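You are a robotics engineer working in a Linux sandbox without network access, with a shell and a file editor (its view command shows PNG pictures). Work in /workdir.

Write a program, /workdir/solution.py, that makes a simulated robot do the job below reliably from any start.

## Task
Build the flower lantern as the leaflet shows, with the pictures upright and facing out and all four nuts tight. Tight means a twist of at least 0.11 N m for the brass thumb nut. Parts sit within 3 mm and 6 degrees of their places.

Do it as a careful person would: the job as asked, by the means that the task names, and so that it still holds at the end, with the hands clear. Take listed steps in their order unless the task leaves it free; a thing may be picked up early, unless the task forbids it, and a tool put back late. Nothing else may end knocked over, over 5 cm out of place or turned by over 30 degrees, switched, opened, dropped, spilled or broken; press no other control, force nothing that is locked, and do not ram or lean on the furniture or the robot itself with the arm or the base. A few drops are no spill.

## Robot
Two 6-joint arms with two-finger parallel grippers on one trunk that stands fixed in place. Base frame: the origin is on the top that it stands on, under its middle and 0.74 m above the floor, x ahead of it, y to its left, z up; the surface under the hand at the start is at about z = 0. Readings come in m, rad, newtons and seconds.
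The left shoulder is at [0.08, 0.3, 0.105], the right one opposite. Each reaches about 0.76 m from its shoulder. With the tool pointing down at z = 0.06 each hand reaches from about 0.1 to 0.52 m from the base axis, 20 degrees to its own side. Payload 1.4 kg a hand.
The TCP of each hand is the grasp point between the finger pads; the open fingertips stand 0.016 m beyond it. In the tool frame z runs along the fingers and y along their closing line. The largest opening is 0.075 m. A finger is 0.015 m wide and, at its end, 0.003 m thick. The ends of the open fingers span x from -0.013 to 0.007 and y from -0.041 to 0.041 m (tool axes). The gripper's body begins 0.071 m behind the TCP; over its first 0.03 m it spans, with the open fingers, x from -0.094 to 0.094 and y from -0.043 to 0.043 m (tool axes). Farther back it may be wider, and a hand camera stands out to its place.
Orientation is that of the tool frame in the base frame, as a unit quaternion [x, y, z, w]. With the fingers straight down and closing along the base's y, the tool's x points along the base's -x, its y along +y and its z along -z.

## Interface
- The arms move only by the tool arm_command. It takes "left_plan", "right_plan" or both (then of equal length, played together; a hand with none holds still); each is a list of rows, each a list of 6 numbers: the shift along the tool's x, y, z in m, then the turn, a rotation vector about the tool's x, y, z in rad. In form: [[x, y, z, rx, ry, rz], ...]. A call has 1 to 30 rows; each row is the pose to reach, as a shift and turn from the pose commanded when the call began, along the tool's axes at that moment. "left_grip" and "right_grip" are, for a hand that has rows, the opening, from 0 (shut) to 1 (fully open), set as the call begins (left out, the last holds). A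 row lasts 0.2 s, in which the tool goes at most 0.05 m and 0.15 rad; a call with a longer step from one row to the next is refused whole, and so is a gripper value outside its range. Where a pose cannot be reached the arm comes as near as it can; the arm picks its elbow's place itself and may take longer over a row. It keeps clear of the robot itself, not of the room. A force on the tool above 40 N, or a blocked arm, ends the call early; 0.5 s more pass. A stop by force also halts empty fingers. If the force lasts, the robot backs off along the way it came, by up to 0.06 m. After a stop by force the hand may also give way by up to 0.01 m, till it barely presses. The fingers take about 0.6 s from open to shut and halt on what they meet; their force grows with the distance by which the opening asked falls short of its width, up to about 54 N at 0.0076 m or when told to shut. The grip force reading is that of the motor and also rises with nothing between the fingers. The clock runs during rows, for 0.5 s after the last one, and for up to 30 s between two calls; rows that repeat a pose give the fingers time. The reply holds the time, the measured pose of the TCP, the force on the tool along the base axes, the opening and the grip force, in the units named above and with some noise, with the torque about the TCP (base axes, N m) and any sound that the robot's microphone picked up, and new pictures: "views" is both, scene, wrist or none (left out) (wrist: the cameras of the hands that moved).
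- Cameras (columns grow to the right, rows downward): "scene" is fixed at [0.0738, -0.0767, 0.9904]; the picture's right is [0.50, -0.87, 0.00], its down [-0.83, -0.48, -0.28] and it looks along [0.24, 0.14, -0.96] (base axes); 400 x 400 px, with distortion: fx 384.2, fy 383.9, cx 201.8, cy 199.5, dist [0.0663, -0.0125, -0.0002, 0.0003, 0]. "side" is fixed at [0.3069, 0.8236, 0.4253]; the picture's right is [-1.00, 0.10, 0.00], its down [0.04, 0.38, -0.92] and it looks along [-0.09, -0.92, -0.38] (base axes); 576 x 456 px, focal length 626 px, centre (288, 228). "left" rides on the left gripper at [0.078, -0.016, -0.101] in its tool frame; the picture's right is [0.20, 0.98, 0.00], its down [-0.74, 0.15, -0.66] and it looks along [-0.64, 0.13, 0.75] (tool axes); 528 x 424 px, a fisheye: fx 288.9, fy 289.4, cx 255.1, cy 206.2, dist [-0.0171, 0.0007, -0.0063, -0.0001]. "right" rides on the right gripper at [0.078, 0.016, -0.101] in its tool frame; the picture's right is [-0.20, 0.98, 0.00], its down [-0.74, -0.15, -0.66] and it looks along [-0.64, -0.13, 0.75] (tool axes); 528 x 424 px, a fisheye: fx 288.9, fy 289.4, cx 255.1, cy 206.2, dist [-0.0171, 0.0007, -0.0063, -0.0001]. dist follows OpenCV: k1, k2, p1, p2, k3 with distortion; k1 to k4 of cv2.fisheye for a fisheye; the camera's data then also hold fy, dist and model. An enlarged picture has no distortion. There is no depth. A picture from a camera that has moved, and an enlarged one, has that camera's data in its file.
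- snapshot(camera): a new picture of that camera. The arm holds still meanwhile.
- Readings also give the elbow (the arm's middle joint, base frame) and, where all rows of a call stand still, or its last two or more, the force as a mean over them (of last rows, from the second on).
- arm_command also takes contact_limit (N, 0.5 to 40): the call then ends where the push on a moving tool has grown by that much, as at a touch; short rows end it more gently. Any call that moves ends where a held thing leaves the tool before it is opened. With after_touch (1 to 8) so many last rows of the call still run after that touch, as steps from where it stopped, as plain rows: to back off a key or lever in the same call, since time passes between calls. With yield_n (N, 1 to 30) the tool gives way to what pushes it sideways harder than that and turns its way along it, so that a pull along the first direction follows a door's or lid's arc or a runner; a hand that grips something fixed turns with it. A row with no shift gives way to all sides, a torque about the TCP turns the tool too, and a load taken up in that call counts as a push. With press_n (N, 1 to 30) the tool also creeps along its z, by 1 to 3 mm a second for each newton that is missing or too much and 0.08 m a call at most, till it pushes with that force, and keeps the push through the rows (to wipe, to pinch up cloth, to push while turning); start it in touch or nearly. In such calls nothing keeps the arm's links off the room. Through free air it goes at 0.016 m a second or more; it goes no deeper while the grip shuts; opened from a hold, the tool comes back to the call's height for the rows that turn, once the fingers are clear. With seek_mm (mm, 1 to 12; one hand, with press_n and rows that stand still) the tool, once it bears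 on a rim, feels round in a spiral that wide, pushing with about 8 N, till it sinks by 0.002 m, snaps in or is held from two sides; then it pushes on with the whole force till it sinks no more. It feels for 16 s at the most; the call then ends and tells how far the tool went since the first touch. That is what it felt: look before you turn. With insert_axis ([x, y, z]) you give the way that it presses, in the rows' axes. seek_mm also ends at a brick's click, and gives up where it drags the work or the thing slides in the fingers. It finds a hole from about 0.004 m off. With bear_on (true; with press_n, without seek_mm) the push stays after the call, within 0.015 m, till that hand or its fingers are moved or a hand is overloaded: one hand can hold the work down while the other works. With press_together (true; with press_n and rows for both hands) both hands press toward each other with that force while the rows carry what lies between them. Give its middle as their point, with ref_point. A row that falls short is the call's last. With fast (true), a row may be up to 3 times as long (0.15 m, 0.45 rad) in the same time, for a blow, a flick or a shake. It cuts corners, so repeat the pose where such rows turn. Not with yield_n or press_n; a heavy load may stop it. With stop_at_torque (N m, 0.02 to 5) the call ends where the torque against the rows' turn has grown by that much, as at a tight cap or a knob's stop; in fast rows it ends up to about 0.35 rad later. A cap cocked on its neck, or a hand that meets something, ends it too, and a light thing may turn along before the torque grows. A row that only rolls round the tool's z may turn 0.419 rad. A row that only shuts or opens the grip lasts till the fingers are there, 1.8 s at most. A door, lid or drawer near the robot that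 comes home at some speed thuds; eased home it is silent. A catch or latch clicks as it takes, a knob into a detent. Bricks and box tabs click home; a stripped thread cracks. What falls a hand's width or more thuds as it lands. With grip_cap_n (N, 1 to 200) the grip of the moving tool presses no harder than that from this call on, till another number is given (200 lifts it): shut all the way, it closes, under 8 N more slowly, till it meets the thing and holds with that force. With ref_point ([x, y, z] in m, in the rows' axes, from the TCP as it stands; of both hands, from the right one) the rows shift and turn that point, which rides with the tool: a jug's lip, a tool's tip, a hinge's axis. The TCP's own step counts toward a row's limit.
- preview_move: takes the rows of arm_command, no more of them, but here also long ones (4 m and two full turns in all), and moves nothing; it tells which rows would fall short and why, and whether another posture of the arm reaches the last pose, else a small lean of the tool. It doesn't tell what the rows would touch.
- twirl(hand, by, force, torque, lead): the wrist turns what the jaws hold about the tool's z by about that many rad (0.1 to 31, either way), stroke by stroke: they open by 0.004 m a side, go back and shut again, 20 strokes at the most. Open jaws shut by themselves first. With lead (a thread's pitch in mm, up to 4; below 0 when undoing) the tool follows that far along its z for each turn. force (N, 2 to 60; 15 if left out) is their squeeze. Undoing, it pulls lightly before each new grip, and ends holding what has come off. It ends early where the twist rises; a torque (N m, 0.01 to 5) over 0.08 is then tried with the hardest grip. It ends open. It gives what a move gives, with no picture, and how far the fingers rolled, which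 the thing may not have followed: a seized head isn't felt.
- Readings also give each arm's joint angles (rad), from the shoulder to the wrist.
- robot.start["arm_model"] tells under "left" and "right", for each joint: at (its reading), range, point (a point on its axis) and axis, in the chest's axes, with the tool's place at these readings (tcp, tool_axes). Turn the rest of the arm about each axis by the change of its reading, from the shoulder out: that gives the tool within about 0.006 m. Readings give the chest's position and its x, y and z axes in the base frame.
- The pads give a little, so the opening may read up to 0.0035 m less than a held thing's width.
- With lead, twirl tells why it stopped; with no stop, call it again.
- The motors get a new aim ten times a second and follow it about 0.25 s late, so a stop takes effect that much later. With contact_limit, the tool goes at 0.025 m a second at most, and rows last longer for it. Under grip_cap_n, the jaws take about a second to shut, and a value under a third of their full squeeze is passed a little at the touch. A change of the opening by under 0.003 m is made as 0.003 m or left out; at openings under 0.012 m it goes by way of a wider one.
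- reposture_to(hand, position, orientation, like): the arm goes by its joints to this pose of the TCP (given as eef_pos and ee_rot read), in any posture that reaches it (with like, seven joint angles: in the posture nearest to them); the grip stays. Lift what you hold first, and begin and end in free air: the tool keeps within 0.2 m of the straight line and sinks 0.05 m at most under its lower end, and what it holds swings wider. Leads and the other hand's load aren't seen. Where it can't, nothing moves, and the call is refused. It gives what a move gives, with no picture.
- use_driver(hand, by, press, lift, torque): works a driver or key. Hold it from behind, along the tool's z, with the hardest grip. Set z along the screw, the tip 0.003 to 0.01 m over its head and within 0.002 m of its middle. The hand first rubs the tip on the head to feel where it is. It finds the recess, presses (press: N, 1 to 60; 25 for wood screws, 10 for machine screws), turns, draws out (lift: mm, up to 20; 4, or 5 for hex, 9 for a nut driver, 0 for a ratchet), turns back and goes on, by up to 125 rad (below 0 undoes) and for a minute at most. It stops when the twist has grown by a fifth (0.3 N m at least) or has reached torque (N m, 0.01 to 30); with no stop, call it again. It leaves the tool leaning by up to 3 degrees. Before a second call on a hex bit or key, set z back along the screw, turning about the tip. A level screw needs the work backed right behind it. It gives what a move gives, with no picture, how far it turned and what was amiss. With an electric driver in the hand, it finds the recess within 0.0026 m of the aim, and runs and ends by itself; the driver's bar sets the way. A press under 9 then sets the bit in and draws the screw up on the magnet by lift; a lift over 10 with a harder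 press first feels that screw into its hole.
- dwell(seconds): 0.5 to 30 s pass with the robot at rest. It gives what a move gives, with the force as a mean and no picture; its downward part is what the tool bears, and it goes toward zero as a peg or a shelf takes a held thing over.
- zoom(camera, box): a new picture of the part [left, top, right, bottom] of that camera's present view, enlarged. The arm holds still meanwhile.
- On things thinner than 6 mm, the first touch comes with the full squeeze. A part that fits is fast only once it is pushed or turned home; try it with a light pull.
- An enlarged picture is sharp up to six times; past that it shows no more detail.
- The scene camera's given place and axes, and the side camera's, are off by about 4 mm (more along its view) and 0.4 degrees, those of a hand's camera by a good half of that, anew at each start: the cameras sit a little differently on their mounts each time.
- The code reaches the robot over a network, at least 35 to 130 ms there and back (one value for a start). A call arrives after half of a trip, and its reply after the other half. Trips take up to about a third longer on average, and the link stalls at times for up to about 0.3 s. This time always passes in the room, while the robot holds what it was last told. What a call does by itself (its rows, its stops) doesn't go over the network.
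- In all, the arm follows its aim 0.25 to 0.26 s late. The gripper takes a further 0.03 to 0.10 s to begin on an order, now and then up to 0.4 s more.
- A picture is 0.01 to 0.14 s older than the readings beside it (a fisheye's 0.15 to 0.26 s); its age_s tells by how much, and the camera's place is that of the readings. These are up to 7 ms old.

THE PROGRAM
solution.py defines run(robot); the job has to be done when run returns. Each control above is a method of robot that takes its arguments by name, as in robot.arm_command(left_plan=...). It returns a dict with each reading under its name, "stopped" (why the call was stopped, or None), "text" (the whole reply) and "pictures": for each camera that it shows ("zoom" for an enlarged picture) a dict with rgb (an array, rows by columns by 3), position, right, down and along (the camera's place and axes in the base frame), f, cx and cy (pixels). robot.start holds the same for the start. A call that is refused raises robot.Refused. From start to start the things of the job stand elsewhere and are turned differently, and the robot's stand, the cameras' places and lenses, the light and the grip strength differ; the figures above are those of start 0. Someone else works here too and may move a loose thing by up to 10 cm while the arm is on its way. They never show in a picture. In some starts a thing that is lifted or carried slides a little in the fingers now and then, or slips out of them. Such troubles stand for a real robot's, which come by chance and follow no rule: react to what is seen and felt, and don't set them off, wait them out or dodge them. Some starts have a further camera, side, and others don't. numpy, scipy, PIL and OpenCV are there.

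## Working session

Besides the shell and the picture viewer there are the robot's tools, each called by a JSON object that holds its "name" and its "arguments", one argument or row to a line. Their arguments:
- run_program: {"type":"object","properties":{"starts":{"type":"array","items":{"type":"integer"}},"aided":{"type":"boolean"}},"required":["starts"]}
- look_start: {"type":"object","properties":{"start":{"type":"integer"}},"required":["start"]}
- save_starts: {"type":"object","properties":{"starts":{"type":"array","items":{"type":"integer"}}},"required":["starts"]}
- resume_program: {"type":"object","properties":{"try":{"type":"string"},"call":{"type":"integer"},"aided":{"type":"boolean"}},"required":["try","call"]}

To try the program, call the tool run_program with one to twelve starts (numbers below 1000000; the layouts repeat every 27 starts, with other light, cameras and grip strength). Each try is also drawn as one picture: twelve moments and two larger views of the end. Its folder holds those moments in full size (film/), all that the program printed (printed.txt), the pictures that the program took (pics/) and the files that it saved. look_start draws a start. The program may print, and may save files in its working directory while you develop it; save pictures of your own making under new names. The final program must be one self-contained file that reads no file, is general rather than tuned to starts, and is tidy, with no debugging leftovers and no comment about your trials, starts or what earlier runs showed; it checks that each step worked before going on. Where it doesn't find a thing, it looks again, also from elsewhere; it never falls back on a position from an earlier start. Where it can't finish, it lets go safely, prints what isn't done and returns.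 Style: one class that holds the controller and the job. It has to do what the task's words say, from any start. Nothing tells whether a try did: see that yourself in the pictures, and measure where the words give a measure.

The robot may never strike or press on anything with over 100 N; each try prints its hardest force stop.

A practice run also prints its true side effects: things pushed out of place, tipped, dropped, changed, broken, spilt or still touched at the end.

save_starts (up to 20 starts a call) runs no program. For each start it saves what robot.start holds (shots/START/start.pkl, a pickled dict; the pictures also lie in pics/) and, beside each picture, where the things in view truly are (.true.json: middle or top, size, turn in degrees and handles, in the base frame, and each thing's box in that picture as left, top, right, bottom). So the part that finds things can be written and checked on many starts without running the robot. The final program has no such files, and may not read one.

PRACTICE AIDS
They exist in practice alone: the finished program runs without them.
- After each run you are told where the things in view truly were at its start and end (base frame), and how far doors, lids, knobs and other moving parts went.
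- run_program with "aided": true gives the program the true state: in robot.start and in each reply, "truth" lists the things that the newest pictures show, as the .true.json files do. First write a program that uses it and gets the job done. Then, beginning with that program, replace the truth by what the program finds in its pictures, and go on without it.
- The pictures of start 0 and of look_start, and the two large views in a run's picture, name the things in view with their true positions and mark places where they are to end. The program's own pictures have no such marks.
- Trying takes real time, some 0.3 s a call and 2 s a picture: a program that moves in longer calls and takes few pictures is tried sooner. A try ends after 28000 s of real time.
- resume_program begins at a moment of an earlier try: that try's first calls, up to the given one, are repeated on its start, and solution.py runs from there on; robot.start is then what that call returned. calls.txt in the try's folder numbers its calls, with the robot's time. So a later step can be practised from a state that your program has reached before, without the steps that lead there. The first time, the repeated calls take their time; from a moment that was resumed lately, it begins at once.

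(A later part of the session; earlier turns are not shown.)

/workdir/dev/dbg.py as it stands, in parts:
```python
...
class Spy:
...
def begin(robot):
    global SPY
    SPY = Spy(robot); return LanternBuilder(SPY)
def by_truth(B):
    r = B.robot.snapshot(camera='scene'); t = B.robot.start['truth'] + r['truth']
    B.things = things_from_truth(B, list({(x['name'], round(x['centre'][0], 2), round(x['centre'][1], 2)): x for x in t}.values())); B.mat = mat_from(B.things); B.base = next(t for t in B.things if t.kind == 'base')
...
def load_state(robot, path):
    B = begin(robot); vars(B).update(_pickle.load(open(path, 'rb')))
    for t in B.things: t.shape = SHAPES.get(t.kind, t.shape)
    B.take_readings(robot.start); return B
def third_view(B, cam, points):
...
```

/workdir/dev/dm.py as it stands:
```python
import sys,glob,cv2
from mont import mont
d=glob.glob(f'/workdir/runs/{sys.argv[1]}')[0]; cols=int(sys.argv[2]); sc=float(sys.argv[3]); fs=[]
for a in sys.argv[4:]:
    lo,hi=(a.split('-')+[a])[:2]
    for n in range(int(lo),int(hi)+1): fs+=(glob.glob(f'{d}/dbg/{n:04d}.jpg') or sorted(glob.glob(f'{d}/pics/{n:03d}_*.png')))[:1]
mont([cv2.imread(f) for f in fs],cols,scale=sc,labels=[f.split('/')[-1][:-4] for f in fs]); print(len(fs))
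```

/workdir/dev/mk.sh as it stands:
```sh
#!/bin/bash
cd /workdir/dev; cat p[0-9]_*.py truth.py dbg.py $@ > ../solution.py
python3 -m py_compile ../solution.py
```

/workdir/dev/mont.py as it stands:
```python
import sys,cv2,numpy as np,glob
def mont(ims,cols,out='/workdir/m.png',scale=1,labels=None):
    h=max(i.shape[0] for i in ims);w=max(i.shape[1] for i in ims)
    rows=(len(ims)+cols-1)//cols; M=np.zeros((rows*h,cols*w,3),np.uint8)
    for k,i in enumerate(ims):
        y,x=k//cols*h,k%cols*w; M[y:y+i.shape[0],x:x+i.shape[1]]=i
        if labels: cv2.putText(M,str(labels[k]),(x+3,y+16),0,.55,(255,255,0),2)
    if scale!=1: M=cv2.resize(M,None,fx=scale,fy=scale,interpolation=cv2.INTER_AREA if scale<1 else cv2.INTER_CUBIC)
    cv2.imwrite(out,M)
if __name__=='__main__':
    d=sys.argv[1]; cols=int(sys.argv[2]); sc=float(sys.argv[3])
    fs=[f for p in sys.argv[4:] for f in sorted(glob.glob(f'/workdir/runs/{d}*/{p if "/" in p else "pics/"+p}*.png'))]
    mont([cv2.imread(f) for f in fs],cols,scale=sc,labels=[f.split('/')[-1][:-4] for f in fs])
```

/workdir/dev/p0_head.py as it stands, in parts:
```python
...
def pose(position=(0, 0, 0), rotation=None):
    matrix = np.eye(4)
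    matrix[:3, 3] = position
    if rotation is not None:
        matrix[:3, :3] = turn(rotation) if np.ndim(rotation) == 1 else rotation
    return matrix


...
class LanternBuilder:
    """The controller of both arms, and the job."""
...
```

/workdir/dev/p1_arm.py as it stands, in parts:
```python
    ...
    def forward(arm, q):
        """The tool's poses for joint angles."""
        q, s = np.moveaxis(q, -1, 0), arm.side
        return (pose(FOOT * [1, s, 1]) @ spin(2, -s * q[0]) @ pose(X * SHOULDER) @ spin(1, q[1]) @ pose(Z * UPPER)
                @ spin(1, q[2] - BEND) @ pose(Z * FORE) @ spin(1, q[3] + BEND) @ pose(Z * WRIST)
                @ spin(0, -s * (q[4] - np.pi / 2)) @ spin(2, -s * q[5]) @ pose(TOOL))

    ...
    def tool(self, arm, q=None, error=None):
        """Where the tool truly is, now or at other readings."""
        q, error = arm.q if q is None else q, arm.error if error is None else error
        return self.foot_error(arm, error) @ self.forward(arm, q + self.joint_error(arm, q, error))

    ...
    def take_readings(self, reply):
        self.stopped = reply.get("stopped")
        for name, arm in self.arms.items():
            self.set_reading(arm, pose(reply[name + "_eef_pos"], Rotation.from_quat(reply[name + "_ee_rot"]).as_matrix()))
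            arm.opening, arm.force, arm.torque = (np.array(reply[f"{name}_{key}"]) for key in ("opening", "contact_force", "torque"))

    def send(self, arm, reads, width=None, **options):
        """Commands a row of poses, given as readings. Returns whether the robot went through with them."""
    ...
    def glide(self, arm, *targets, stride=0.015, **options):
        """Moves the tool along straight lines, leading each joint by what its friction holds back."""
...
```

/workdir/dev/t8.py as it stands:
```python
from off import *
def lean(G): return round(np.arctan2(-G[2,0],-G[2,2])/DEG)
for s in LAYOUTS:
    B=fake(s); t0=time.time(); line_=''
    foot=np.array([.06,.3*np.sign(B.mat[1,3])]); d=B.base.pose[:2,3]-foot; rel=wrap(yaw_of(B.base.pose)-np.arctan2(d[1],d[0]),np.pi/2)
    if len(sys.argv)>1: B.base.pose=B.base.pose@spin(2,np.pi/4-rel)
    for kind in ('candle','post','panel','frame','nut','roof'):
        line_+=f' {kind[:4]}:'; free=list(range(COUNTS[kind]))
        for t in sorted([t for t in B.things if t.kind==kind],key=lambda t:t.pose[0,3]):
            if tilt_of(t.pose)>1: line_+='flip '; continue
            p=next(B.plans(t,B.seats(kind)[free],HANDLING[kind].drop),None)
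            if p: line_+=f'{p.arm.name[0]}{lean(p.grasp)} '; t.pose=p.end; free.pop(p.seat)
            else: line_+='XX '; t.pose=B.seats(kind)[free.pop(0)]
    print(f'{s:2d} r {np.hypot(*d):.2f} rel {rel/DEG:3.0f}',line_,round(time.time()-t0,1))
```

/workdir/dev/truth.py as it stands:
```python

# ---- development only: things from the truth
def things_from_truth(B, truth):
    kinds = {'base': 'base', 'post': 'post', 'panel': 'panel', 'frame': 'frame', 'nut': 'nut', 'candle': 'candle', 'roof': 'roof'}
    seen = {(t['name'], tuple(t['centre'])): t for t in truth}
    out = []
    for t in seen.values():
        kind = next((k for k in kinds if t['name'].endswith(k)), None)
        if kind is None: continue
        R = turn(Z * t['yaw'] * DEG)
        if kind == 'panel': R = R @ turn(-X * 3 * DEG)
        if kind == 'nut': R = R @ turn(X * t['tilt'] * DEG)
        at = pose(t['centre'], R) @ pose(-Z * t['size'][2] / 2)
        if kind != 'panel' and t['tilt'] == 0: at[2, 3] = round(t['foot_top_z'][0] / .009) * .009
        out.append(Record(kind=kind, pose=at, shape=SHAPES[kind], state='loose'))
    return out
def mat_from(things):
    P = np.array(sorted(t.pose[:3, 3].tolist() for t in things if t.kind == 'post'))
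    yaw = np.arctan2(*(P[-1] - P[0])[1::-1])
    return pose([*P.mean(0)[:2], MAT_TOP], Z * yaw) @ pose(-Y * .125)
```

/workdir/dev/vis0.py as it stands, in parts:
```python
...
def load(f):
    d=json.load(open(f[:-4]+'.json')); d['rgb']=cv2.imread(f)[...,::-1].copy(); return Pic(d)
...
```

View /workdir/start0/pics/000_scene.png

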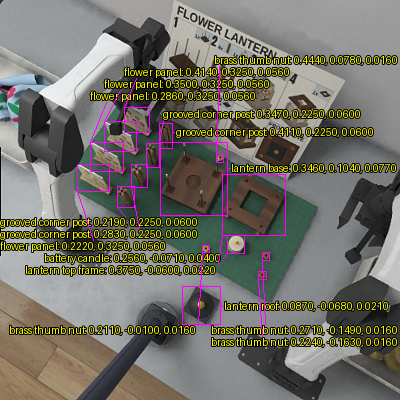

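View /workdir/start0/pics/000_side.png

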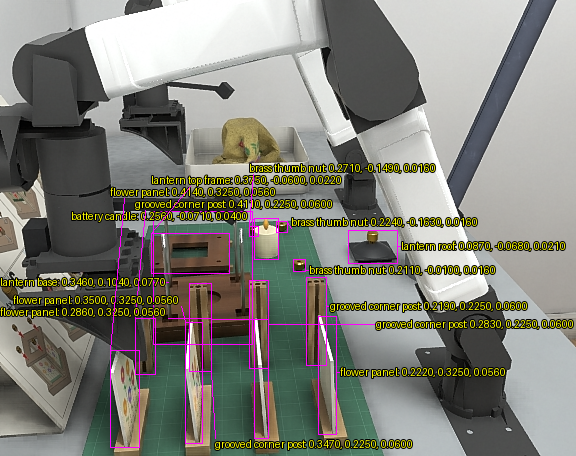

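```bash
cd /workdir/dev; time python3 t8.py; cat ../lay.py | head -30
```

```text
 0 r 0.35 rel  38  cand:l20  post:l25 l25 l25 l30  pane:l15 l20 l25 l30  fram:l10  nut:l10 l15 l15 XX  roof:l15  0.4
 1 r 0.38 rel   9  cand:r20  post:r20 r20 r25 r30  pane:r20 XX XX XX  fram:r10  nut:r10 r10 r15 r20  roof:r15  0.2
 2 r 0.39 rel  17  cand:r20  post:l20 l25 l25 l30  pane:l25 l20 XX XX  fram:r20  nut:l10 flip l10 r25  roof:l20  0.2
 3 r 0.32 rel  38  cand:r20  post:l25 l25 l25 l30  pane:l15 l20 l20 l25  fram:l10  nut:l10 r45 l10 l15  roof:l15  0.5
 4 r 0.26 rel -41  cand:r20  post:l20 l25 l25 l30  pane:l20 l15 l20 XX  fram:l10  nut:l10 l10 l10 l10  roof:l15  0.2
 5 r 0.32 rel  38  cand:l20  post:l25 l25 l25 l30  pane:l15 l20 l20 l25  fram:l20  nut:l10 r40 l10 l25  roof:l15  0.5
 6 r 0.39 rel  32  cand:XX  post:l25 l25 l30 l35  pane:l20 l25 l25 XX  fram:l15  nut:l10 l15 l15 l20  roof:l20  0.4
 7 r 0.38 rel  21  cand:XX  post:l20 l25 l25 l30  pane:l20 l20 l30 XX  fram:l10  nut:l10 l10 l20 r45  roof:l20  0.7
 8 r 0.31 rel -12  cand:r20  post:r20 r20 r20 r25  pane:r20 XX XX XX  fram:r5  nut:r10 r10 r10 r10  roof:r15  0.2
 9 r 0.39 rel -12  cand:r20  post:r20 r25 r25 r30  pane:r25 XX XX XX  fram:r10  nut:r10 r10 r40 XX  roof:r20  0.4
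10 r 0.31 rel  -9  cand:r20  post:r20 r20 r20 r25  pane:r20 XX XX XX  fram:r5  nut:flip r10 r10 XX  roof:r15  0.4
11 r 0.34 rel -23  cand:r20  post:r20 r25 r25 r25  pane:r25 l45 XX XX  fram:r10  nut:r40 r10 r10 r15  roof:r15  0.3
12 r 0.30 rel  38  cand:r20  post:l20 l25 l25 l25  pane:l15 l20 l20 l25  fram:l5  nut:l10 l10 l10 l10  roof:l15  0.2
13 r 0.37 rel -28  cand:r20  post:r20 r25 r25 r30  pane:r25 r35 XX XX  fram:r10  nut:r10 r10 r40 r15  roof:r15  0.2
14 r 0.39 rel  -2  cand:r20  post:r20 r20 r30 r30  pane:r25 XX XX XX  fram:r15  nut:r10 r10 r20 r20  roof:r20  0.2
16 r 0.31 rel   8  cand:r20  post:r20 r20 r20 r25  pane:r20 XX XX XX  fram:r5  nut:r10 r35 XX r15  roof:r15  0.3
17 r 0.34 rel -36  cand:r20  post:l25 l25 l25 l30  pane:l20 l15 l25 XX  fram:l10  nut:l10 l10 l10 l15  roof:l15  0.3
18 r 0.32 rel  13  cand:r20  post:l20 l20 l20 l25  pane:l20 l15 XX XX  fram:l15  nut:l10 flip l15 l15  roof:l15  0.1
19 r 0.35 rel  43  cand:r25  post:l25 l25 l25 l35  pane:l20 l20 l30 XX  fram:l15  nut:l10 l15 l15 r40  roof:r30  0.2
20 r 0.36 rel  33  cand:l20  post:l20 l25 l30 l30  pane:l20 l25 l20 XX  fram:XX  nut:l10 flip l15 l20  roof:l15  0.2
21 r 0.31 rel  -9  cand:r20  post:r20 r20 r20 r25  pane:r20 XX XX XX  fram:r5  nut:r10 r10 r10 r45  roof:r15  0.5
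22 r 0.37 rel  -1  cand:r20  post:r20 r20 r25 r25  pane:r25 l45 XX XX  fram:r10  nut:r15 flip r10 r15  roof:r15  0.3
23 r 0.32 rel -10  cand:r20  post:r20 r20 r20 r25  pane:r20 XX XX XX  fram:r5  nut:r10 r10 r45 r10  roof:r15  0.4
24 r 0.36 rel -24  cand:r20  post:r20 r25 r25 r30  pane:r25 l45 XX XX  fram:r10  nut:r10 r10 XX XX  roof:r15  0.6
25 r 0.28 rel -22  cand:l20  post:l20 l20 l25 l25  pane:l15 l15 l30 XX  fram:l10  nut:l10 l10 r15 l10  roof:l10  0.3
26 r 0.34 rel -10  cand:r20  post:r20 r25 r20 r25  pane:r20 XX XX XX  fram:r10  nut:r10 r10 r15 r15  roof:r15  0.2
import pickle,json,glob,os,numpy as np
for s in sorted(int(x) for x in os.listdir('shots')):
    if not os.path.exists(f'shots/{s}/start.pkl'): continue
    d=pickle.load(open(f'shots/{s}/start.pkl','rb'))
    T={}
    for f in glob.glob(f'shots/{s}/pics/*.true.json'):
        for t in json.load(open(f))['things']:
            T[(t['name'],tuple(t['centre']))]=t
    print('---',s,'L',d['left_eef_pos'],'R',d['right_eef_pos'],'scene',d['pictures']['scene']['position'],round(d['pictures']['scene']['f']),d['pictures']['scene']['rgb'].shape, 'side' in d['pictures'])
    for n in sorted(set(k[0] for k in T)):
        print('  ',n[-12:].rjust(12),' '.join(f"({t['centre'][0]:.3f},{t['centre'][1]:.3f},{t['centre'][2]:.3f};{t['yaw']:.0f},{t['tilt']})" for k,t in sorted(T.items()) if k[0]==n), [t['size'] for k,t in T.items() if k[0]==n][0] if s<3 else '')
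real	0m9.395s
user	0m9.308s
sys	0m0.156s
```

```bash
cd /workdir; ls runs; cat runs/008_start3/printed.txt | cut -c1-220 | sed -n 1,200p
```

```text
003_start3
004_start3
005_start3
005_start30
005_start57
005_start84
006_start3
007_start3
008_start3
008_start8
[5 0s 8r]    TEXT taken
[5 0s 8r] 16 things
[7 14s 13r]    grid left [-4.97 -2.99 -3.82]mm [ 0.25 -3.51 -1.14]deg 1.0 sd [ 0.29  0.24  0.22]
[7 14s 13r] anchor left True
[9 17s 16r]    grid left [-0.47  7.02 -3.7 ]mm [-0.37  0.07 -0.05]deg 1.0 sd [ 0.33  0.27  0.27]
[11 21s 20r]    grid left [-0.35  1.68 -0.05]mm [-0.14  0.03  0.  ]deg 1.0 sd [ 0.31  0.41  0.29]
[13 26s 24r]    grid left [-0.55  1.13  0.23]mm [ 0.03 -0.06  0.29]deg 1.0 sd [ 0.23  0.21  0.21]
[15 30s 28r]    grid left [-0.81 -0.63 -0.58]mm [-0.07 -0.01  0.12]deg 1.0 sd [ 0.53  0.34  0.47]
[17 33s 31r]    grid left [-0.35  0.22 -0.23]mm [-0.05 -0.14 -0.18]deg 1.0 sd [ 0.18  0.24  0.23]
[19 37s 35r]    grid left [-0.28  0.06 -0.12]mm [ 0.13 -0.01 -0.12]deg 1.0 sd [ 0.3   0.28  0.2 ]
[19 37s 35r] calibrated left foot [-10.19  -2.35  -0.92]mm [-0.24 -0.67 -0.05]deg off [ 0.46  0.25  0.46 -2.59  1.62 -1.45] mount [-0.77  1.31 -0.96]mm [-0.01  0.04  0.11]deg sd [ 0.72  1.33  0.97] lash [-0.11 -0.03  0.0
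[19 37s 35r] STATE saved
[22 39s 38r]    grid left [ 0.51  0.1   0.16]mm [-0.06  0.02  0.03]deg 1.0 sd [ 0.22  0.23  0.18]
[22 39s 39r]    fit post loose [ 0.01  0.05 -0.02]mm [ 0.   -0.13 -0.16]deg share 0.93 268 sd [ 0.12  0.08  0.16]
[29 46s 44r]    settled 0.58 bias [ 1.14  5.07 -5.15 -0.01  2.65  2.85] F [-1.1  1.1 -1.6]
[31 46s 46r]    grid left [-0.12  1.15 -0.03]mm [ 0.02 -0.12 -0.24]deg 1.0 sd [ 0.18  0.19  0.16]
[31 46s 46r]    fit post loose [ 0.45  0.13  0.06]mm [ 0.04  0.01 -0.44]deg share 0.84 268 sd [ 0.13  0.09  0.13]
[38 52s 51r]    settled 0.97 bias [ 1.91  2.41 -2.42  0.77  2.26  4.18] F [ 0.   0.9  0.5]
[40 52s 52r]    grid left [ 0.39 -0.35  0.16]mm [-0.09  0.07  0.42]deg 1.0 sd [ 0.15  0.18  0.16]
[40 52s 53r]    fit post loose [-0.45 -0.11  0.01]mm [ 0.01  0.01  0.16]deg share 0.9 268 sd [ 0.12  0.09  0.08]
[41 55s 57r] opening 0.0176 27.6
[43 55s 59r]    grid left [-0.01 -0.33 -0.14]mm [ 0.02 -0.   -0.14]deg 1.0 sd [ 0.17  0.16  0.16]
[43 55s 59r]    fit post held [-0.21  0.72  0.02]mm [-0.11  0.04  0.05]deg share 0.89 184 sd [ 0.16  0.11  0.19]
[43 55s 59r] IN HAND [ 1.75  0.4  -0.82]mm [ 0.09  0.19  0.38]deg 0.89
[46 57s 66r]    grid left [-0.34  0.23 -0.27]mm [ 0.09  0.08 -0.29]deg 1.0 sd [ 0.17  0.18  0.16]
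[46 57s 66r]    fit post held [-0.05  0.05  0.66]mm [ 0.05 -0.23  0.06]deg share 0.88 184 sd [ 0.15  0.1   0.19]
[46 57s 66r] IN HAND [ 1.52  0.45 -1.44]mm [ 0.02 -0.04  0.35]deg 0.88
[47 60s 71r] STATE saved
[50 60s 74r]    grid left [-0.55 -1.32  0.34]mm [ 0.17  0.2  -0.22]deg 1.0 sd [ 0.9   0.65  0.54]
[50 60s 74r]    fit post held [-0.09  0.09  0.3 ]mm [-0.09 -0.06  0.06]deg share 0.8 217 sd [ 0.13  0.09  0.2 ]
[50 60s 74r] IN HAND [ 1.47  0.53 -1.75]mm [ 0.08 -0.1   0.25]deg 0.8
[50 60s 74r]    fit base loose [-0.02  0.    0.06]mm [ 0.05 -0.04  0.07]deg share 0.8 184 sd [ 0.12  0.12  0.16]
[50 60s 74r] REL [ -1.94  -2.89 132.2 ]mm [-0.26 -0.25 -0.1 ]deg F [-0.3  0.1 -0.9] cmd-read [ 1.88  1.15 -2.15]
[57 66s 83r]    settled 1.59 bias [-2.07  0.59 -2.3  -0.86 -2.15 -0.82] F [-3.4  2.6 -3.7]
[60 66s 87r]    grid left [ 1.44  0.1  -0.02]mm [ 0.   -0.05  0.36]deg 1.0 sd [ 0.83  0.6   0.5 ]
[60 66s 87r]    fit post held [-0.04 -0.    0.07]mm [ 0.03 -0.12  0.1 ]deg share 0.8 218 sd [ 0.14  0.09  0.2 ]
[60 66s 87r] IN HAND [ 1.48  0.53 -1.83]mm [ 0.01 -0.22  0.17]deg 0.8
[60 66s 87r]    fit base loose [-0.04 -0.11  0.05]mm [ 0.06  0.04  0.01]deg share 0.79 163 sd [ 0.12  0.13  0.18]
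[60 66s 87r] REL [  1.21  -0.55 124.86]mm [-0.45 -0.31  0.52]deg F [-3.4  2.6 -3.7] cmd-read [-0.2  -1.01 -0.  ]
[67 72s 97r]    settled 1.2 bias [-1.27  1.49 -5.05  3.29 -1.83 -0.74] F [ 0.3  0.8 -1.2]
[70 72s 99r]    grid left [ 0.42  0.26  0.52]mm [ 0.07  0.14 -0.04]deg 1.0 sd [ 0.74  0.56  0.46]
[70 72s 99r]    fit post held [ 0.02  0.04 -0.06]mm [ 0.06 -0.09  0.07]deg share 0.78 222 sd [ 0.13  0.09  0.19]
[70 72s 99r] IN HAND [ 1.48  0.57 -1.77]mm [-0.07 -0.31  0.13]deg 0.78
[70 72s 99r]    fit base loose [-0.05  0.05  0.05]mm [-0.1   0.03 -0.03]deg share 0.82 147 sd [ 0.12  0.13  0.17]
[70 72s 99r] REL [ -0.22  -0.82 120.03]mm [ 0.08 -0.02  0.06]deg F [ 0.3  0.8 -1.2] cmd-read [-0.83 -0.94  2.49]
[77 78s 108r]    settled 0.68 bias [ 0.12 -3.88 -0.14 -0.85 -1.02 -0.91] F [ 0.7 -0.6  0.6]
[80 78s 110r]    grid left [ 0.4  -0.19  0.2 ]mm [ 0.02  0.13 -0.  ]deg 1.0 sd [ 0.77  0.56  0.48]
[80 78s 111r]    fit post held [-0.02 -0.01 -0.01]mm [-0.01  0.07 -0.02]deg share 0.79 221 sd [ 0.13  0.09  0.2 ]
[80 78s 111r] IN HAND [ 1.5   0.57 -1.77]mm [-0.06 -0.24  0.15]deg 0.79
[80 78s 111r]    fit base loose [ 0.01  0.04  0.05]mm [ 0.05 -0.03 -0.02]deg share 0.84 150 sd [ 0.12  0.13  0.17]
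[80 78s 111r] REL [  0.63  -0.76 120.48]mm [-0.17  0.23  0.08]deg F [ 0.7 -0.6  0.6] cmd-read [-1.   -0.58  1.28]
[85 80s 116r]    grid left [ 0.51 -0.14  0.18]mm [-0.03  0.05  0.05]deg 1.0 sd [ 0.75  0.55  0.48]
[85 80s 116r]    fit post held [ 0.02 -0.04 -0.05]mm [-0.02 -0.05 -0.02]deg share 0.78 223 sd [ 0.13  0.09  0.19]
[85 80s 116r] IN HAND [ 1.5   0.52 -1.71]mm [-0.03 -0.3   0.16]deg 0.78
[85 80s 116r]    fit base loose [-0.05  0.03  0.04]mm [ 0.01  0.01 -0.03]deg share 0.81 134 sd [ 0.12  0.12  0.17]
[85 80s 116r] REL [ -0.12  -0.02 113.76]mm [ 0.01  0.26 -0.22]deg F [ 2.2 -0.3  0.6] cmd-read [-0.61 -0.49  1.71]
[90 82s 123r]    grid left [ 0.43 -0.11  0.39]mm [ 0.06  0.05 -0.04]deg 1.0 sd [ 0.68  0.49  0.47]
[90 82s 123r]    fit post held [ 0.06 -0.01 -0.04]mm [ 0.03 -0.05 -0.02]deg share 0.83 229 sd [ 0.13  0.09  0.19]
[90 82s 123r] IN HAND [ 1.46  0.51 -1.65]mm [-0.05 -0.34  0.19]deg 0.83
[90 82s 123r]    fit base loose [-0.   -0.07  0.01]mm [-0.07  0.02  0.05]deg share 0.8 133 sd [ 0.12  0.12  0.17]
[90 82s 123r] REL [ -0.01  -0.23 100.14]mm [-0.1  -0.1  -0.24]deg F [ 1.5  0.6  1. ] cmd-read [-0.12 -0.77  1.62]
[95 84s 130r]    grid left [-0.06 -0.5   0.36]mm [ 0.11  0.16 -0.03]deg 0.99 sd [ 0.38  0.35  0.34]
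[95 84s 130r]    fit post held [ 0.21  0.28 -0.53]mm [ 0.1   0.57 -0.05]deg share 0.83 207 sd [ 0.15  0.11  0.2 ]
[95 84s 130r] IN HAND [ 1.5   0.79 -1.09]mm [-0.13  0.23  0.28]deg 0.83
[95 84s 130r]    fit base loose [ 0.03  0.26  0.01]mm [-0.02 -0.1  -0.02]deg share 0.78 161 sd [ 0.11  0.08  0.14]
[95 84s 130r] REL [-0.29  0.18 49.73]mm [ 0.06  0.58 -0.29]deg F [ 1.  -0.4  0.8] cmd-read [ 0.1  -1.19  1.22]
[100 86s 138r]    grid left [ 0.34 -0.16  0.14]mm [ 0.07  0.1   0.02]deg 1.0 sd [ 0.3   0.26  0.34]
[100 86s 138r]    fit post held [ 0.09  0.   -0.21]mm [ 0.02  0.19 -0.09]deg share 0.82 193 sd [ 0.15  0.1   0.17]
[100 86s 138r] IN HAND [ 1.5   0.8  -0.86]mm [-0.11  0.42  0.37]deg 0.82
[100 86s 138r]    fit base loose [-0.08 -0.19 -0.04]mm [-0.03  0.13 -0.03]deg share 0.83 191 sd [ 0.09  0.06  0.08]
[100 86s 138r] REL [ 0.45 -0.59  9.73]mm [-0.1  -0.05 -0.26]deg F [ 0.1  0.4 -0.2] cmd-read [-0.28 -0.55  0.49]
[105 88s 147r]    grid left [-0.22 -0.27  0.09]mm [ 0.06  0.04 -0.03]deg 0.99 sd [ 0.28  0.25  0.34]
[105 88s 148r]    fit post held [-0.34 -0.01 -0.05]mm [-0.    0.11 -0.2 ]deg share 0.77 173 sd [ 0.61  0.16  0.19]
[105 88s 148r] IN HAND [ 1.83  0.79 -0.96]mm [-0.02  0.53  0.55]deg 0.77
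[105 88s 148r]    fit base loose [ 0.02 -0.    0.03]mm [-0.    0.03  0.05]deg share 0.87 212 sd [ 0.08  0.06  0.07]
[105 88s 148r] REL [ 0.45 -0.51  0.84]mm [-0.13 -0.01 -0.26]deg F [ 0.5  0.1  0.9] cmd-read [-0.59 -0.43 -2.24]
[110 92s 158r]    grid left [-0.17 -0.21  0.17]mm [ 0.03  0.09 -0.08]deg 1.0 sd [ 0.43  0.39  0.37]
[110 92s 158r]    fit post placed [ 0.1  -0.55  0.05]mm [ 0.09 -0.04  0.11]deg share 0.86 228 sd [ 0.33  0.11  0.18]
[110 92s 158r] STATE saved
```

```bash
cd /workdir/dev; python3 dm.py 008_start3 4 0.7 21-22 58-60 88-89 99 109-110; ls ../runs/008_start3/pics | head -20; cat ../runs/008_start3/calls.txt | sed -n 20,32p | cut -c1-400
```

```text
10
000_left.json
000_left.png
000_right.json
000_right.png
000_scene.json
000_scene.png
000_side.json
000_side.png
006_scene.json
006_scene.png
008_zoom.json
008_zoom.png
011_zoom.json
011_zoom.png
013_zoom.json
013_zoom.png
016_zoom.json
016_zoom.png
018_zoom.json
018_zoom.png
20 38.8 s arm_command
21 38.9 s zoom
22 39.0 s zoom
23 40.8 s arm_command
24 41.6 s arm_command
25 42.4 s arm_command
26 43.2 s arm_command
27 44.0 s arm_command
28 44.8 s arm_command
29 45.6 s arm_command
30 45.7 s zoom
31 45.8 s zoom
32 47.4 s arm_command
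```

View /workdir/m.png

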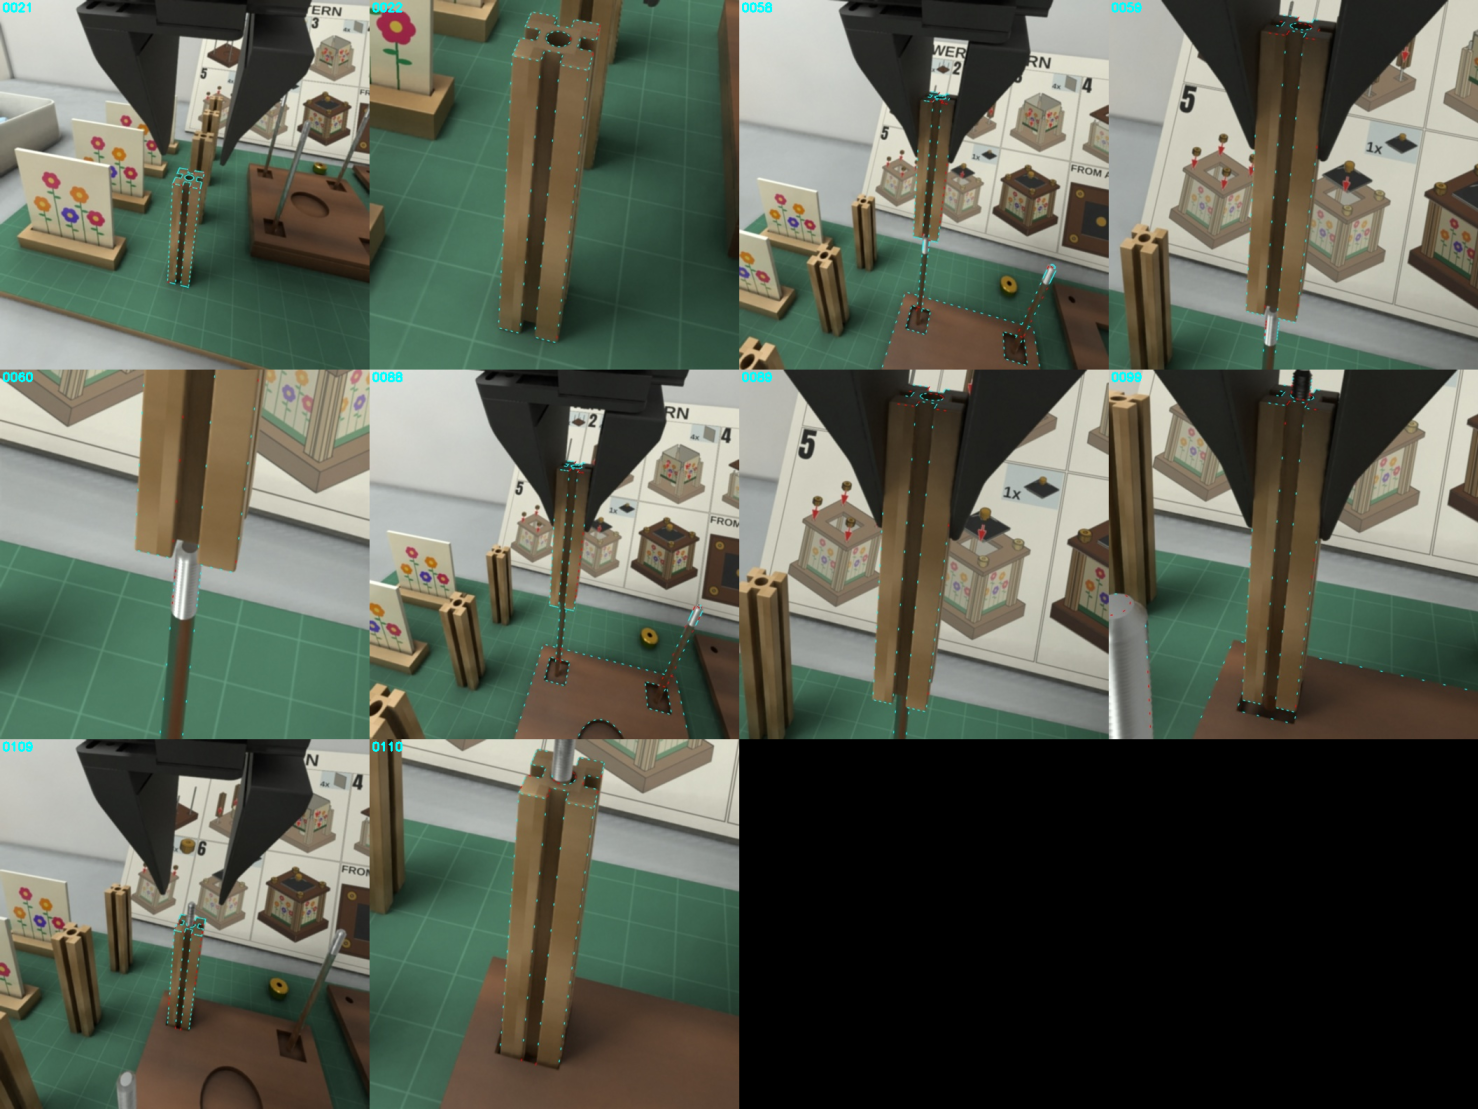

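```bash
cd /workdir/dev; cat e3.py e2.py; ls ../runs/00[4-7]_start3 | head -40; cat t2.py | head -40
```

```text
def run(robot):
    b=Bot(robot); D=np.radians
    park={h:tool([.25,.42*s,.24],D(30*s),D(30)) for h,s in SIDE.items()}
    for h in SIDE:
        T=b.cmd[h].copy(); T[2,3]=.15; T[0,3]-=.02; b.go(h,T); b.repo(h,tool([.33,.3*SIDE[h],.22],0,D(25))); b.jgo(h,park[h])
    for az,g in ((0,1),(0,0),(90,0),(90,1)):
        b.jgo('left',tool([.28,.16,.2],0,D(25))); b.jgo('left',tool([.26,.15,.175],D(az),0) if az==0 else tool([.3,.2,.165],D(-90),0),hold=3,grip=g,views='wrist')
        p=b.meas('left')[:3,3]
        b.zat('side',p+[0,0,.09],.14,f'grip{az}_{g}'); b.zat('side',p+[0,0,.02],.045,f'tip{az}_{g}'); b.zoom('left',[130,110,390,370],f'own{az}_{g}')
    b.jgo('left',tool([.28,.16,.22],0,D(25)))
    def look(h,p,az,t,*targets):
        b.jgo(h,tool(p,D(az),D(t)),hold=2)
        b.zoom(h,[110,0,410,240],h+' wide')
        for n,P,r in targets: b.zat(h,np.array(P),r,h+' '+n)
    look('left',[.24,.225,.15],0,0,('post',[.219,.225,.111],.016),('post2',[.219,.225,.06],.06),('panel',[.222,.325,.06],.07))
    look('left',[.25,.29,.15],-40,0,('post',[.219,.225,.111],.016),('post2',[.283,.225,.06],.06),('panel',[.222,.325,.06],.07))
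    look('left',[.31,.13,.2],-20,12,('rod',[.27,.145,.135],.014),('pocket',[.27,.145,.03],.025),('recess',[.315,.1,.03],.035),('base',[.315,.1,.03],.09))
    b.jgo('left',park['left'])
    b.jgo('right',tool([.25,-.2,.2],D(30),D(20)))
    look('right',[.25,-.11,.06],45,5,('nut',[.24,-.116,.016],.016),('nut',[.224,-.065,.016],.016))
    look('right',[.21,-.14,.05],45,30,('nut',[.24,-.116,.016],.014))
    look('right',[.36,-.06,.1],30,0,('frame',[.375,-.06,.026],.085),('hole',[.33,-.105,.026],.02))
    look('right',[.33,-.19,.1],20,15,('candle',[.344,-.179,.04],.04),('frame',[.375,-.06,.026],.085))
    b.jgo('right',tool([.2,-.15,.15],D(50),D(15)))
    look('right',[.12,-.1,.09],60,15,('roof',[.099,-.082,.02],.05))
    look('right',[.11,-.15,.05],75,28,('roof',[.099,-.082,.02],.05))
    b.jgo('right',tool([.2,-.15,.18],D(50),D(15)));b.jgo('right',park['right'])
    for n,P,r in (('roof',[.099,-.082,.02],.045),('candle',[.344,-.179,.04],.05),('base',[.315,.1,.07],.09),('nut',[.24,-.116,.016],.03),('stand',[.32,.325,.05],.13),('leaf',[.55,.1,.1],.25)):
        b.zat('side',np.array(P),r,'side '+n)
    for y in (-.1,.1,.3): b.zat('scene',np.array([.315,y,.01]),.17,'scene')
    b.zat('scene',np.array([.55,.1,.1]),.3,'scene leaf')
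    b.save()
def run(robot):
    b=Bot(robot); D=np.radians; rng=np.random.default_rng(1)
    park={h:tool([.25,.42*s,.24],D(30*s),D(30)) for h,s in SIDE.items()}
    for h in SIDE:
        T=b.cmd[h].copy(); T[2,3]=.15; T[0,3]-=.02; b.go(h,T); b.repo(h,tool([.33,.3*SIDE[h],.22],0,D(25))); b.jgo(h,park[h])
    for box in ([100,100,300,300],[130,130,270,270]): b.zoom('scene',box,'scene')
    for h,s in SIDE.items():
        n=0
        while n<26:
            p=np.array([rng.uniform(.18,.38),rng.uniform(-.05,.3) if s>0 else rng.uniform(-.2,.12),rng.uniform(.185,.25)])
            az=np.arctan2(.1-p[1],.40-p[0])+rng.uniform(-.9,.9); T=tool(p,az,D(rng.uniform(8,32)))@pose(Rx(rng.uniform(-.2,.2)),0)
            if margin(ik(h,T))<.04: continue
            n+=1; b.jgo(h,T,hold=1)
            b.zoom(h,[130,0,390,200],h)
            if n%5==0:
                for i in range(4): b.zoom(h,[130,0,390,200],h+'rep')
        b.jgo(h,park[h])
    b.save()
../runs/004_start3:
calls.txt
film
film.png
log.pkl
pics
printed.txt
solution.py

../runs/005_start3:
calls.txt
film
film.png
log.pkl
pics
printed.txt
solution.py

../runs/006_start3:
film
film.png
pics
printed.txt
solution.py

../runs/007_start3:
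calls.txt
film
film.png
log.pkl
pics
printed.txt
solution.py
from vis1 import *
from scipy.sparse import lil_matrix
np.set_printoptions(precision=2,suppress=True,linewidth=220)
M=pose(np.eye(3),[.315,.1,.009]); V=[]
for s in (3,30,57):
    for e,p in logpics(f'005_start{s}'):
        if 'rep' in e['tag']: continue
        T0=p.T.copy(); o=gridfit2(p,M)
        if not o or o['inl']<.8: continue
        # resolve the 20 mm ambiguity by the mat's outline
        best=None; g=green(p.rgb); y,x=np.mgrid[0:g.shape[0]:3,0:g.shape[1]:3]; gg=g[::3,::3]
        X=(p.onplane(np.stack([x,y],-1),.009)-M[:3,3])[...,:2]; dn=(p.rayc(np.stack([x,y],-1))@p.T[:3,:3].T)[...,2]<0
        sh=np.array({'left':[-.005,.005,0],'right':[-.003,-.006,0],'scene':[0,0,0]}[e['tag']])
        d=p.T[:3,3]-T0[:3,3]-sh; p.T[:2,3]-=np.round(d[:2]/.02)*.02
        uv,fam=gridpts(p,M); V.append([np.linalg.inv(M)@p.T,p.rayc(uv),fam,p.f[0],p])
off=np.zeros((2,40))
for it in range(25):
    num=np.zeros((2,40));den=np.zeros((2,40))+1e-9; meds=[]
    for v in V:
        T,d,fam,f,p=v; R,c=T[:3,:3],T[:3,3]
        r,J,k=gridres(R,c,d,fam); dw=d@R.T; X=c+dw*(c[2]/-dw[:,2])[:,None]; i=np.clip(np.floor(X[np.arange(len(d)),fam]/.02).astype(int)+20,0,39)
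        r=r-off[fam,i]; sig=np.hypot(.25/(k*f),.00005); W=1/(1+(r/np.maximum(.0005,2*sig))**2)**2/sig**2
        e=-np.linalg.solve(J.T@(J*W[:,None])+np.eye(6),J.T@(W*r)); v[0]=pose(rot(e[3:])@R,c+e[:3]); r=r+J@e
        np.add.at(num,(fam,i),W*r); np.add.at(den,(fam,i),W); meds.append(np.median(abs(r)/sig))
    off+=1.5*num/np.maximum(den,1e9)
    if it%8==0: print(np.mean(meds))
print(off[0,12:28]*1000); print(off[1,4:36]*1000); print(np.log10(den[0,12:28]),np.log10(den[1,4:36]))
acc=0;n=0
X,Y=np.meshgrid(np.arange(.16,-.16,-.0005),np.arange(.32,-.32,-.0005),indexing='ij')
for T,d,fam,f,p in V:
    p.T=M@T; uv=p.proj(np.stack([X,Y,0*X],-1)+M[:3,3]).astype(np.float32)
    g=np.log(p.rgb.astype(np.float32).sum(-1)+20); g=g-cv2.GaussianBlur(g,(0,0),4); m=cv2.erode(green(p.rgb).astype(np.float32),np.ones((3,3)))
    m=cv2.remap(m,uv,None,0); acc=acc+m*np.clip(cv2.remap(g,uv,None,1),-.08,.1); n=n+m
cv2.imwrite('../m.png',np.clip((100+acc/(n+.01)*1500)*(n>.5),0,255))
```

```bash
cd /workdir/dev; cat > x2.py <<'EOF'
def run(robot):
    B = load_state(robot, '/workdir/runs/008_start3/state47.pkl'); arm = B.arms['left']
    B.glide(arm, pose(Z * .012) @ B.tool(arm)); q0 = arm.q.copy(); rng = np.random.default_rng(0); L = []
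    def go(tag, qs):
        B.send(arm, B.forward(arm, np.array(qs))); r = B.robot.last
        L.append((tag, np.array(qs), arm.q.copy(), np.array(r['left_joint angles']), arm.force.copy(), arm.read.copy()))
    for i in range(40): go('rand', [q0 + rng.normal(size=6) * .006])
    for rep in range(3):
        go('jump', [q0 + (-1) ** rep * .02]); 
        for i in range(6): go('same', [q0])
    for s in (1, -1):
        for i in range(20): go('ramp', [q0 + s * (i * .001 - .004)])
    for i in range(12):
        d = rng.choice([-1, 1], 6); go('dither', [q0 + d * a for a in (.012, .012, -.009, -.009, .007, .007, -.0055, -.0055, 0)])
    for i in range(12):
        d = (-1) ** i; go('oneway', [q0 - d * .015, q0 - d * .015, q0 - d * .004, q0 + d * .002, q0 + d * .004, q0 + d * .004])
    _pickle.dump((q0, L), open('sysid.pkl', 'wb'))
EOF
./mk.sh x2.py
```

```text
(no output)
```

{"name": "resume_program", "arguments": {
  "try": "008_start3",
  "call": 47,
  "aided": true
}}

```text
start 3: the program crashed; ended at 60 s after 0 calls; force stops 0; side effects: lantern post1 is still touched; picture: runs/009_start3/film.png
truly, at the start (base frame, m): lantern base middle [0.315, 0.1, 0.077], turned -90.0 degrees; battery candle middle [0.344, -0.179, 0.04], turned -77.0 degrees; grooved corner post middle [0.219, 0.225, 0.06], turned -90.0 degrees; grooved corner post middle [0.283, 0.225, 0.06], turned -90.0 degrees; grooved corner post middle [0.347, 0.225, 0.06], turned -90.0 degrees; grooved corner post middle [0.411, 0.225, 0.06], turned -90.0 degrees; flower panel middle [0.222, 0.325, 0.056], turned -90.0 degrees; flower panel middle [0.286, 0.325, 0.056], turned -90.0 degrees; flower panel middle [0.35, 0.325, 0.056], turned -90.0 degrees; flower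 panel middle [0.414, 0.325, 0.056], turned -90.0 degrees; lantern top frame middle [0.375, -0.06, 0.022], turned -90.0 degrees; lantern roof middle [0.099, -0.082, 0.021], turned -75.0 degrees; brass thumb nut middle [0.422, 0.052, 0.016], turned -63.0 degrees; brass thumb nut middle [0.24, -0.116, 0.016], turned 104.0 degrees; brass thumb nut middle [0.229, 0.04, 0.016], turned 89.0 degrees; brass thumb nut middle [0.224, -0.065, 0.016], turned -143.0 degrees
truly, at the end (base frame, m): lantern base middle [0.315, 0.1, 0.077], turned -90.0 degrees; battery candle middle [0.344, -0.179, 0.04], turned -77.0 degrees; grooved corner post middle [0.358, 0.142, 0.208], turned -90.0 degrees; grooved corner post middle [0.283, 0.225, 0.06], turned -90.0 degrees; grooved corner post middle [0.347, 0.225, 0.06], turned -90.0 degrees; grooved corner post middle [0.411, 0.225, 0.06], turned -90.0 degrees; flower panel middle [0.222, 0.325, 0.056], turned -90.0 degrees; flower panel middle [0.286, 0.325, 0.056], turned -90.0 degrees; flower panel middle [0.35, 0.325, 0.056], turned -90.0 degrees; flower panel middle [0.414, 0.325, 0.056], turned -90.0 degrees; lantern top frame middle [0.375, -0.06, 0.022], turned -90.0 degrees; lantern roof middle [0.099, -0.082, 0.021], turned -75.0 degrees; brass thumb nut middle [0.422, 0.052, 0.016], turned -63.0 degrees; brass thumb nut middle [0.24, -0.116, 0.016], turned 104.0 degrees; brass thumb nut middle [0.229, 0.04, 0.016], turned 89.0 degrees; brass thumb nut middle [0.224, -0.065, 0.016], turned -143.0 degrees
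Traceback (most recent call last):
  File "solution.py", line 1033, in run
    B = load_state(robot, '/workdir/runs/008_start3/state47.pkl'); arm = B.arms['left']
  File "solution.py", line 1026, in load_state
    B = begin(robot); vars(B).update(_pickle.load(open(path, 'rb')))
  File "solution.py", line 1018, in begin
    SPY = Spy(robot); return LanternBuilder(SPY)
                             ~~~~~~~~~~~~~~^^^^^
  File "solution.py", line 308, in __init__
    lens = self.make_view(name, robot.start["pictures"][name])
                                ~~~~~~~~~~~~~~~~~~~~~~~^^^^^^
KeyError: 'left'
```

```bash
cd /workdir/dev; python3 - <<'EOF'
s=open('dbg.py').read()
s=s.replace("""    B = begin(robot); vars(B).update(_pickle.load(open(path, 'rb')))
""","""    global SPY
    SPY = Spy(robot); B = LanternBuilder.__new__(LanternBuilder); B.robot = SPY; vars(B).update(_pickle.load(open(path, 'rb')))
    SPY.n = int(path.split('state')[-1][:-4])
""").replace("B.take_readings(robot.start); return B","if 'left_eef_pos' in robot.start: B.take_readings(robot.start)\n    return B")
open('dbg.py','w').write(s)
EOF
./mk.sh x2.py
```

```text
(no output)
```

{"name": "resume_program", "arguments": {
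  "try": "008_start3",
  "call": 47,
  "aided": true
}}

```text
start 3: the program ran to its end; ended at 194 s after 126 calls; force stops 0; side effects: lantern post1 is still touched; picture: runs/010_start3/film.png
truly, at the start (base frame, m): lantern base middle [0.315, 0.1, 0.077], turned -90.0 degrees; battery candle middle [0.344, -0.179, 0.04], turned -77.0 degrees; grooved corner post middle [0.219, 0.225, 0.06], turned -90.0 degrees; grooved corner post middle [0.283, 0.225, 0.06], turned -90.0 degrees; grooved corner post middle [0.347, 0.225, 0.06], turned -90.0 degrees; grooved corner post middle [0.411, 0.225, 0.06], turned -90.0 degrees; flower panel middle [0.222, 0.325, 0.056], turned -90.0 degrees; flower panel middle [0.286, 0.325, 0.056], turned -90.0 degrees; flower panel middle [0.35, 0.325, 0.056], turned -90.0 degrees; flower panel middle [0.414, 0.325, 0.056], turned -90.0 degrees; lantern top frame middle [0.375, -0.06, 0.022], turned -90.0 degrees; lantern roof middle [0.099, -0.082, 0.021], turned -75.0 degrees; brass thumb nut middle [0.422, 0.052, 0.016], turned -63.0 degrees; brass thumb nut middle [0.24, -0.116, 0.016], turned 104.0 degrees; brass thumb nut middle [0.229, 0.04, 0.016], turned 89.0 degrees; brass thumb nut middle [0.224, -0.065, 0.016], turned -143.0 degrees
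truly, at the end (base frame, m): lantern base middle [0.315, 0.1, 0.077], turned -90.0 degrees; battery candle middle [0.344, -0.179, 0.04], turned -77.0 degrees; grooved corner post middle [0.357, 0.142, 0.219], turned -90.0 degrees; grooved corner post middle [0.283, 0.225, 0.06], turned -90.0 degrees; grooved corner post middle [0.347, 0.225, 0.06], turned -90.0 degrees; grooved corner post middle [0.411, 0.225, 0.06], turned -90.0 degrees; flower panel middle [0.222, 0.325, 0.056], turned -90.0 degrees; flower panel middle [0.286, 0.325, 0.056], turned -90.0 degrees; flower panel middle [0.35, 0.325, 0.056], turned -90.0 degrees; flower panel middle [0.414, 0.325, 0.056], turned -90.0 degrees; lantern top frame middle [0.375, -0.06, 0.022], turned -90.0 degrees; lantern roof middle [0.099, -0.082, 0.021], turned -75.0 degrees; brass thumb nut middle [0.422, 0.052, 0.016], turned -63.0 degrees; brass thumb nut middle [0.24, -0.116, 0.016], turned 104.0 degrees; brass thumb nut middle [0.229, 0.04, 0.016], turned 89.0 degrees; brass thumb nut middle [0.224, -0.065, 0.016], turned -143.0 degrees
```

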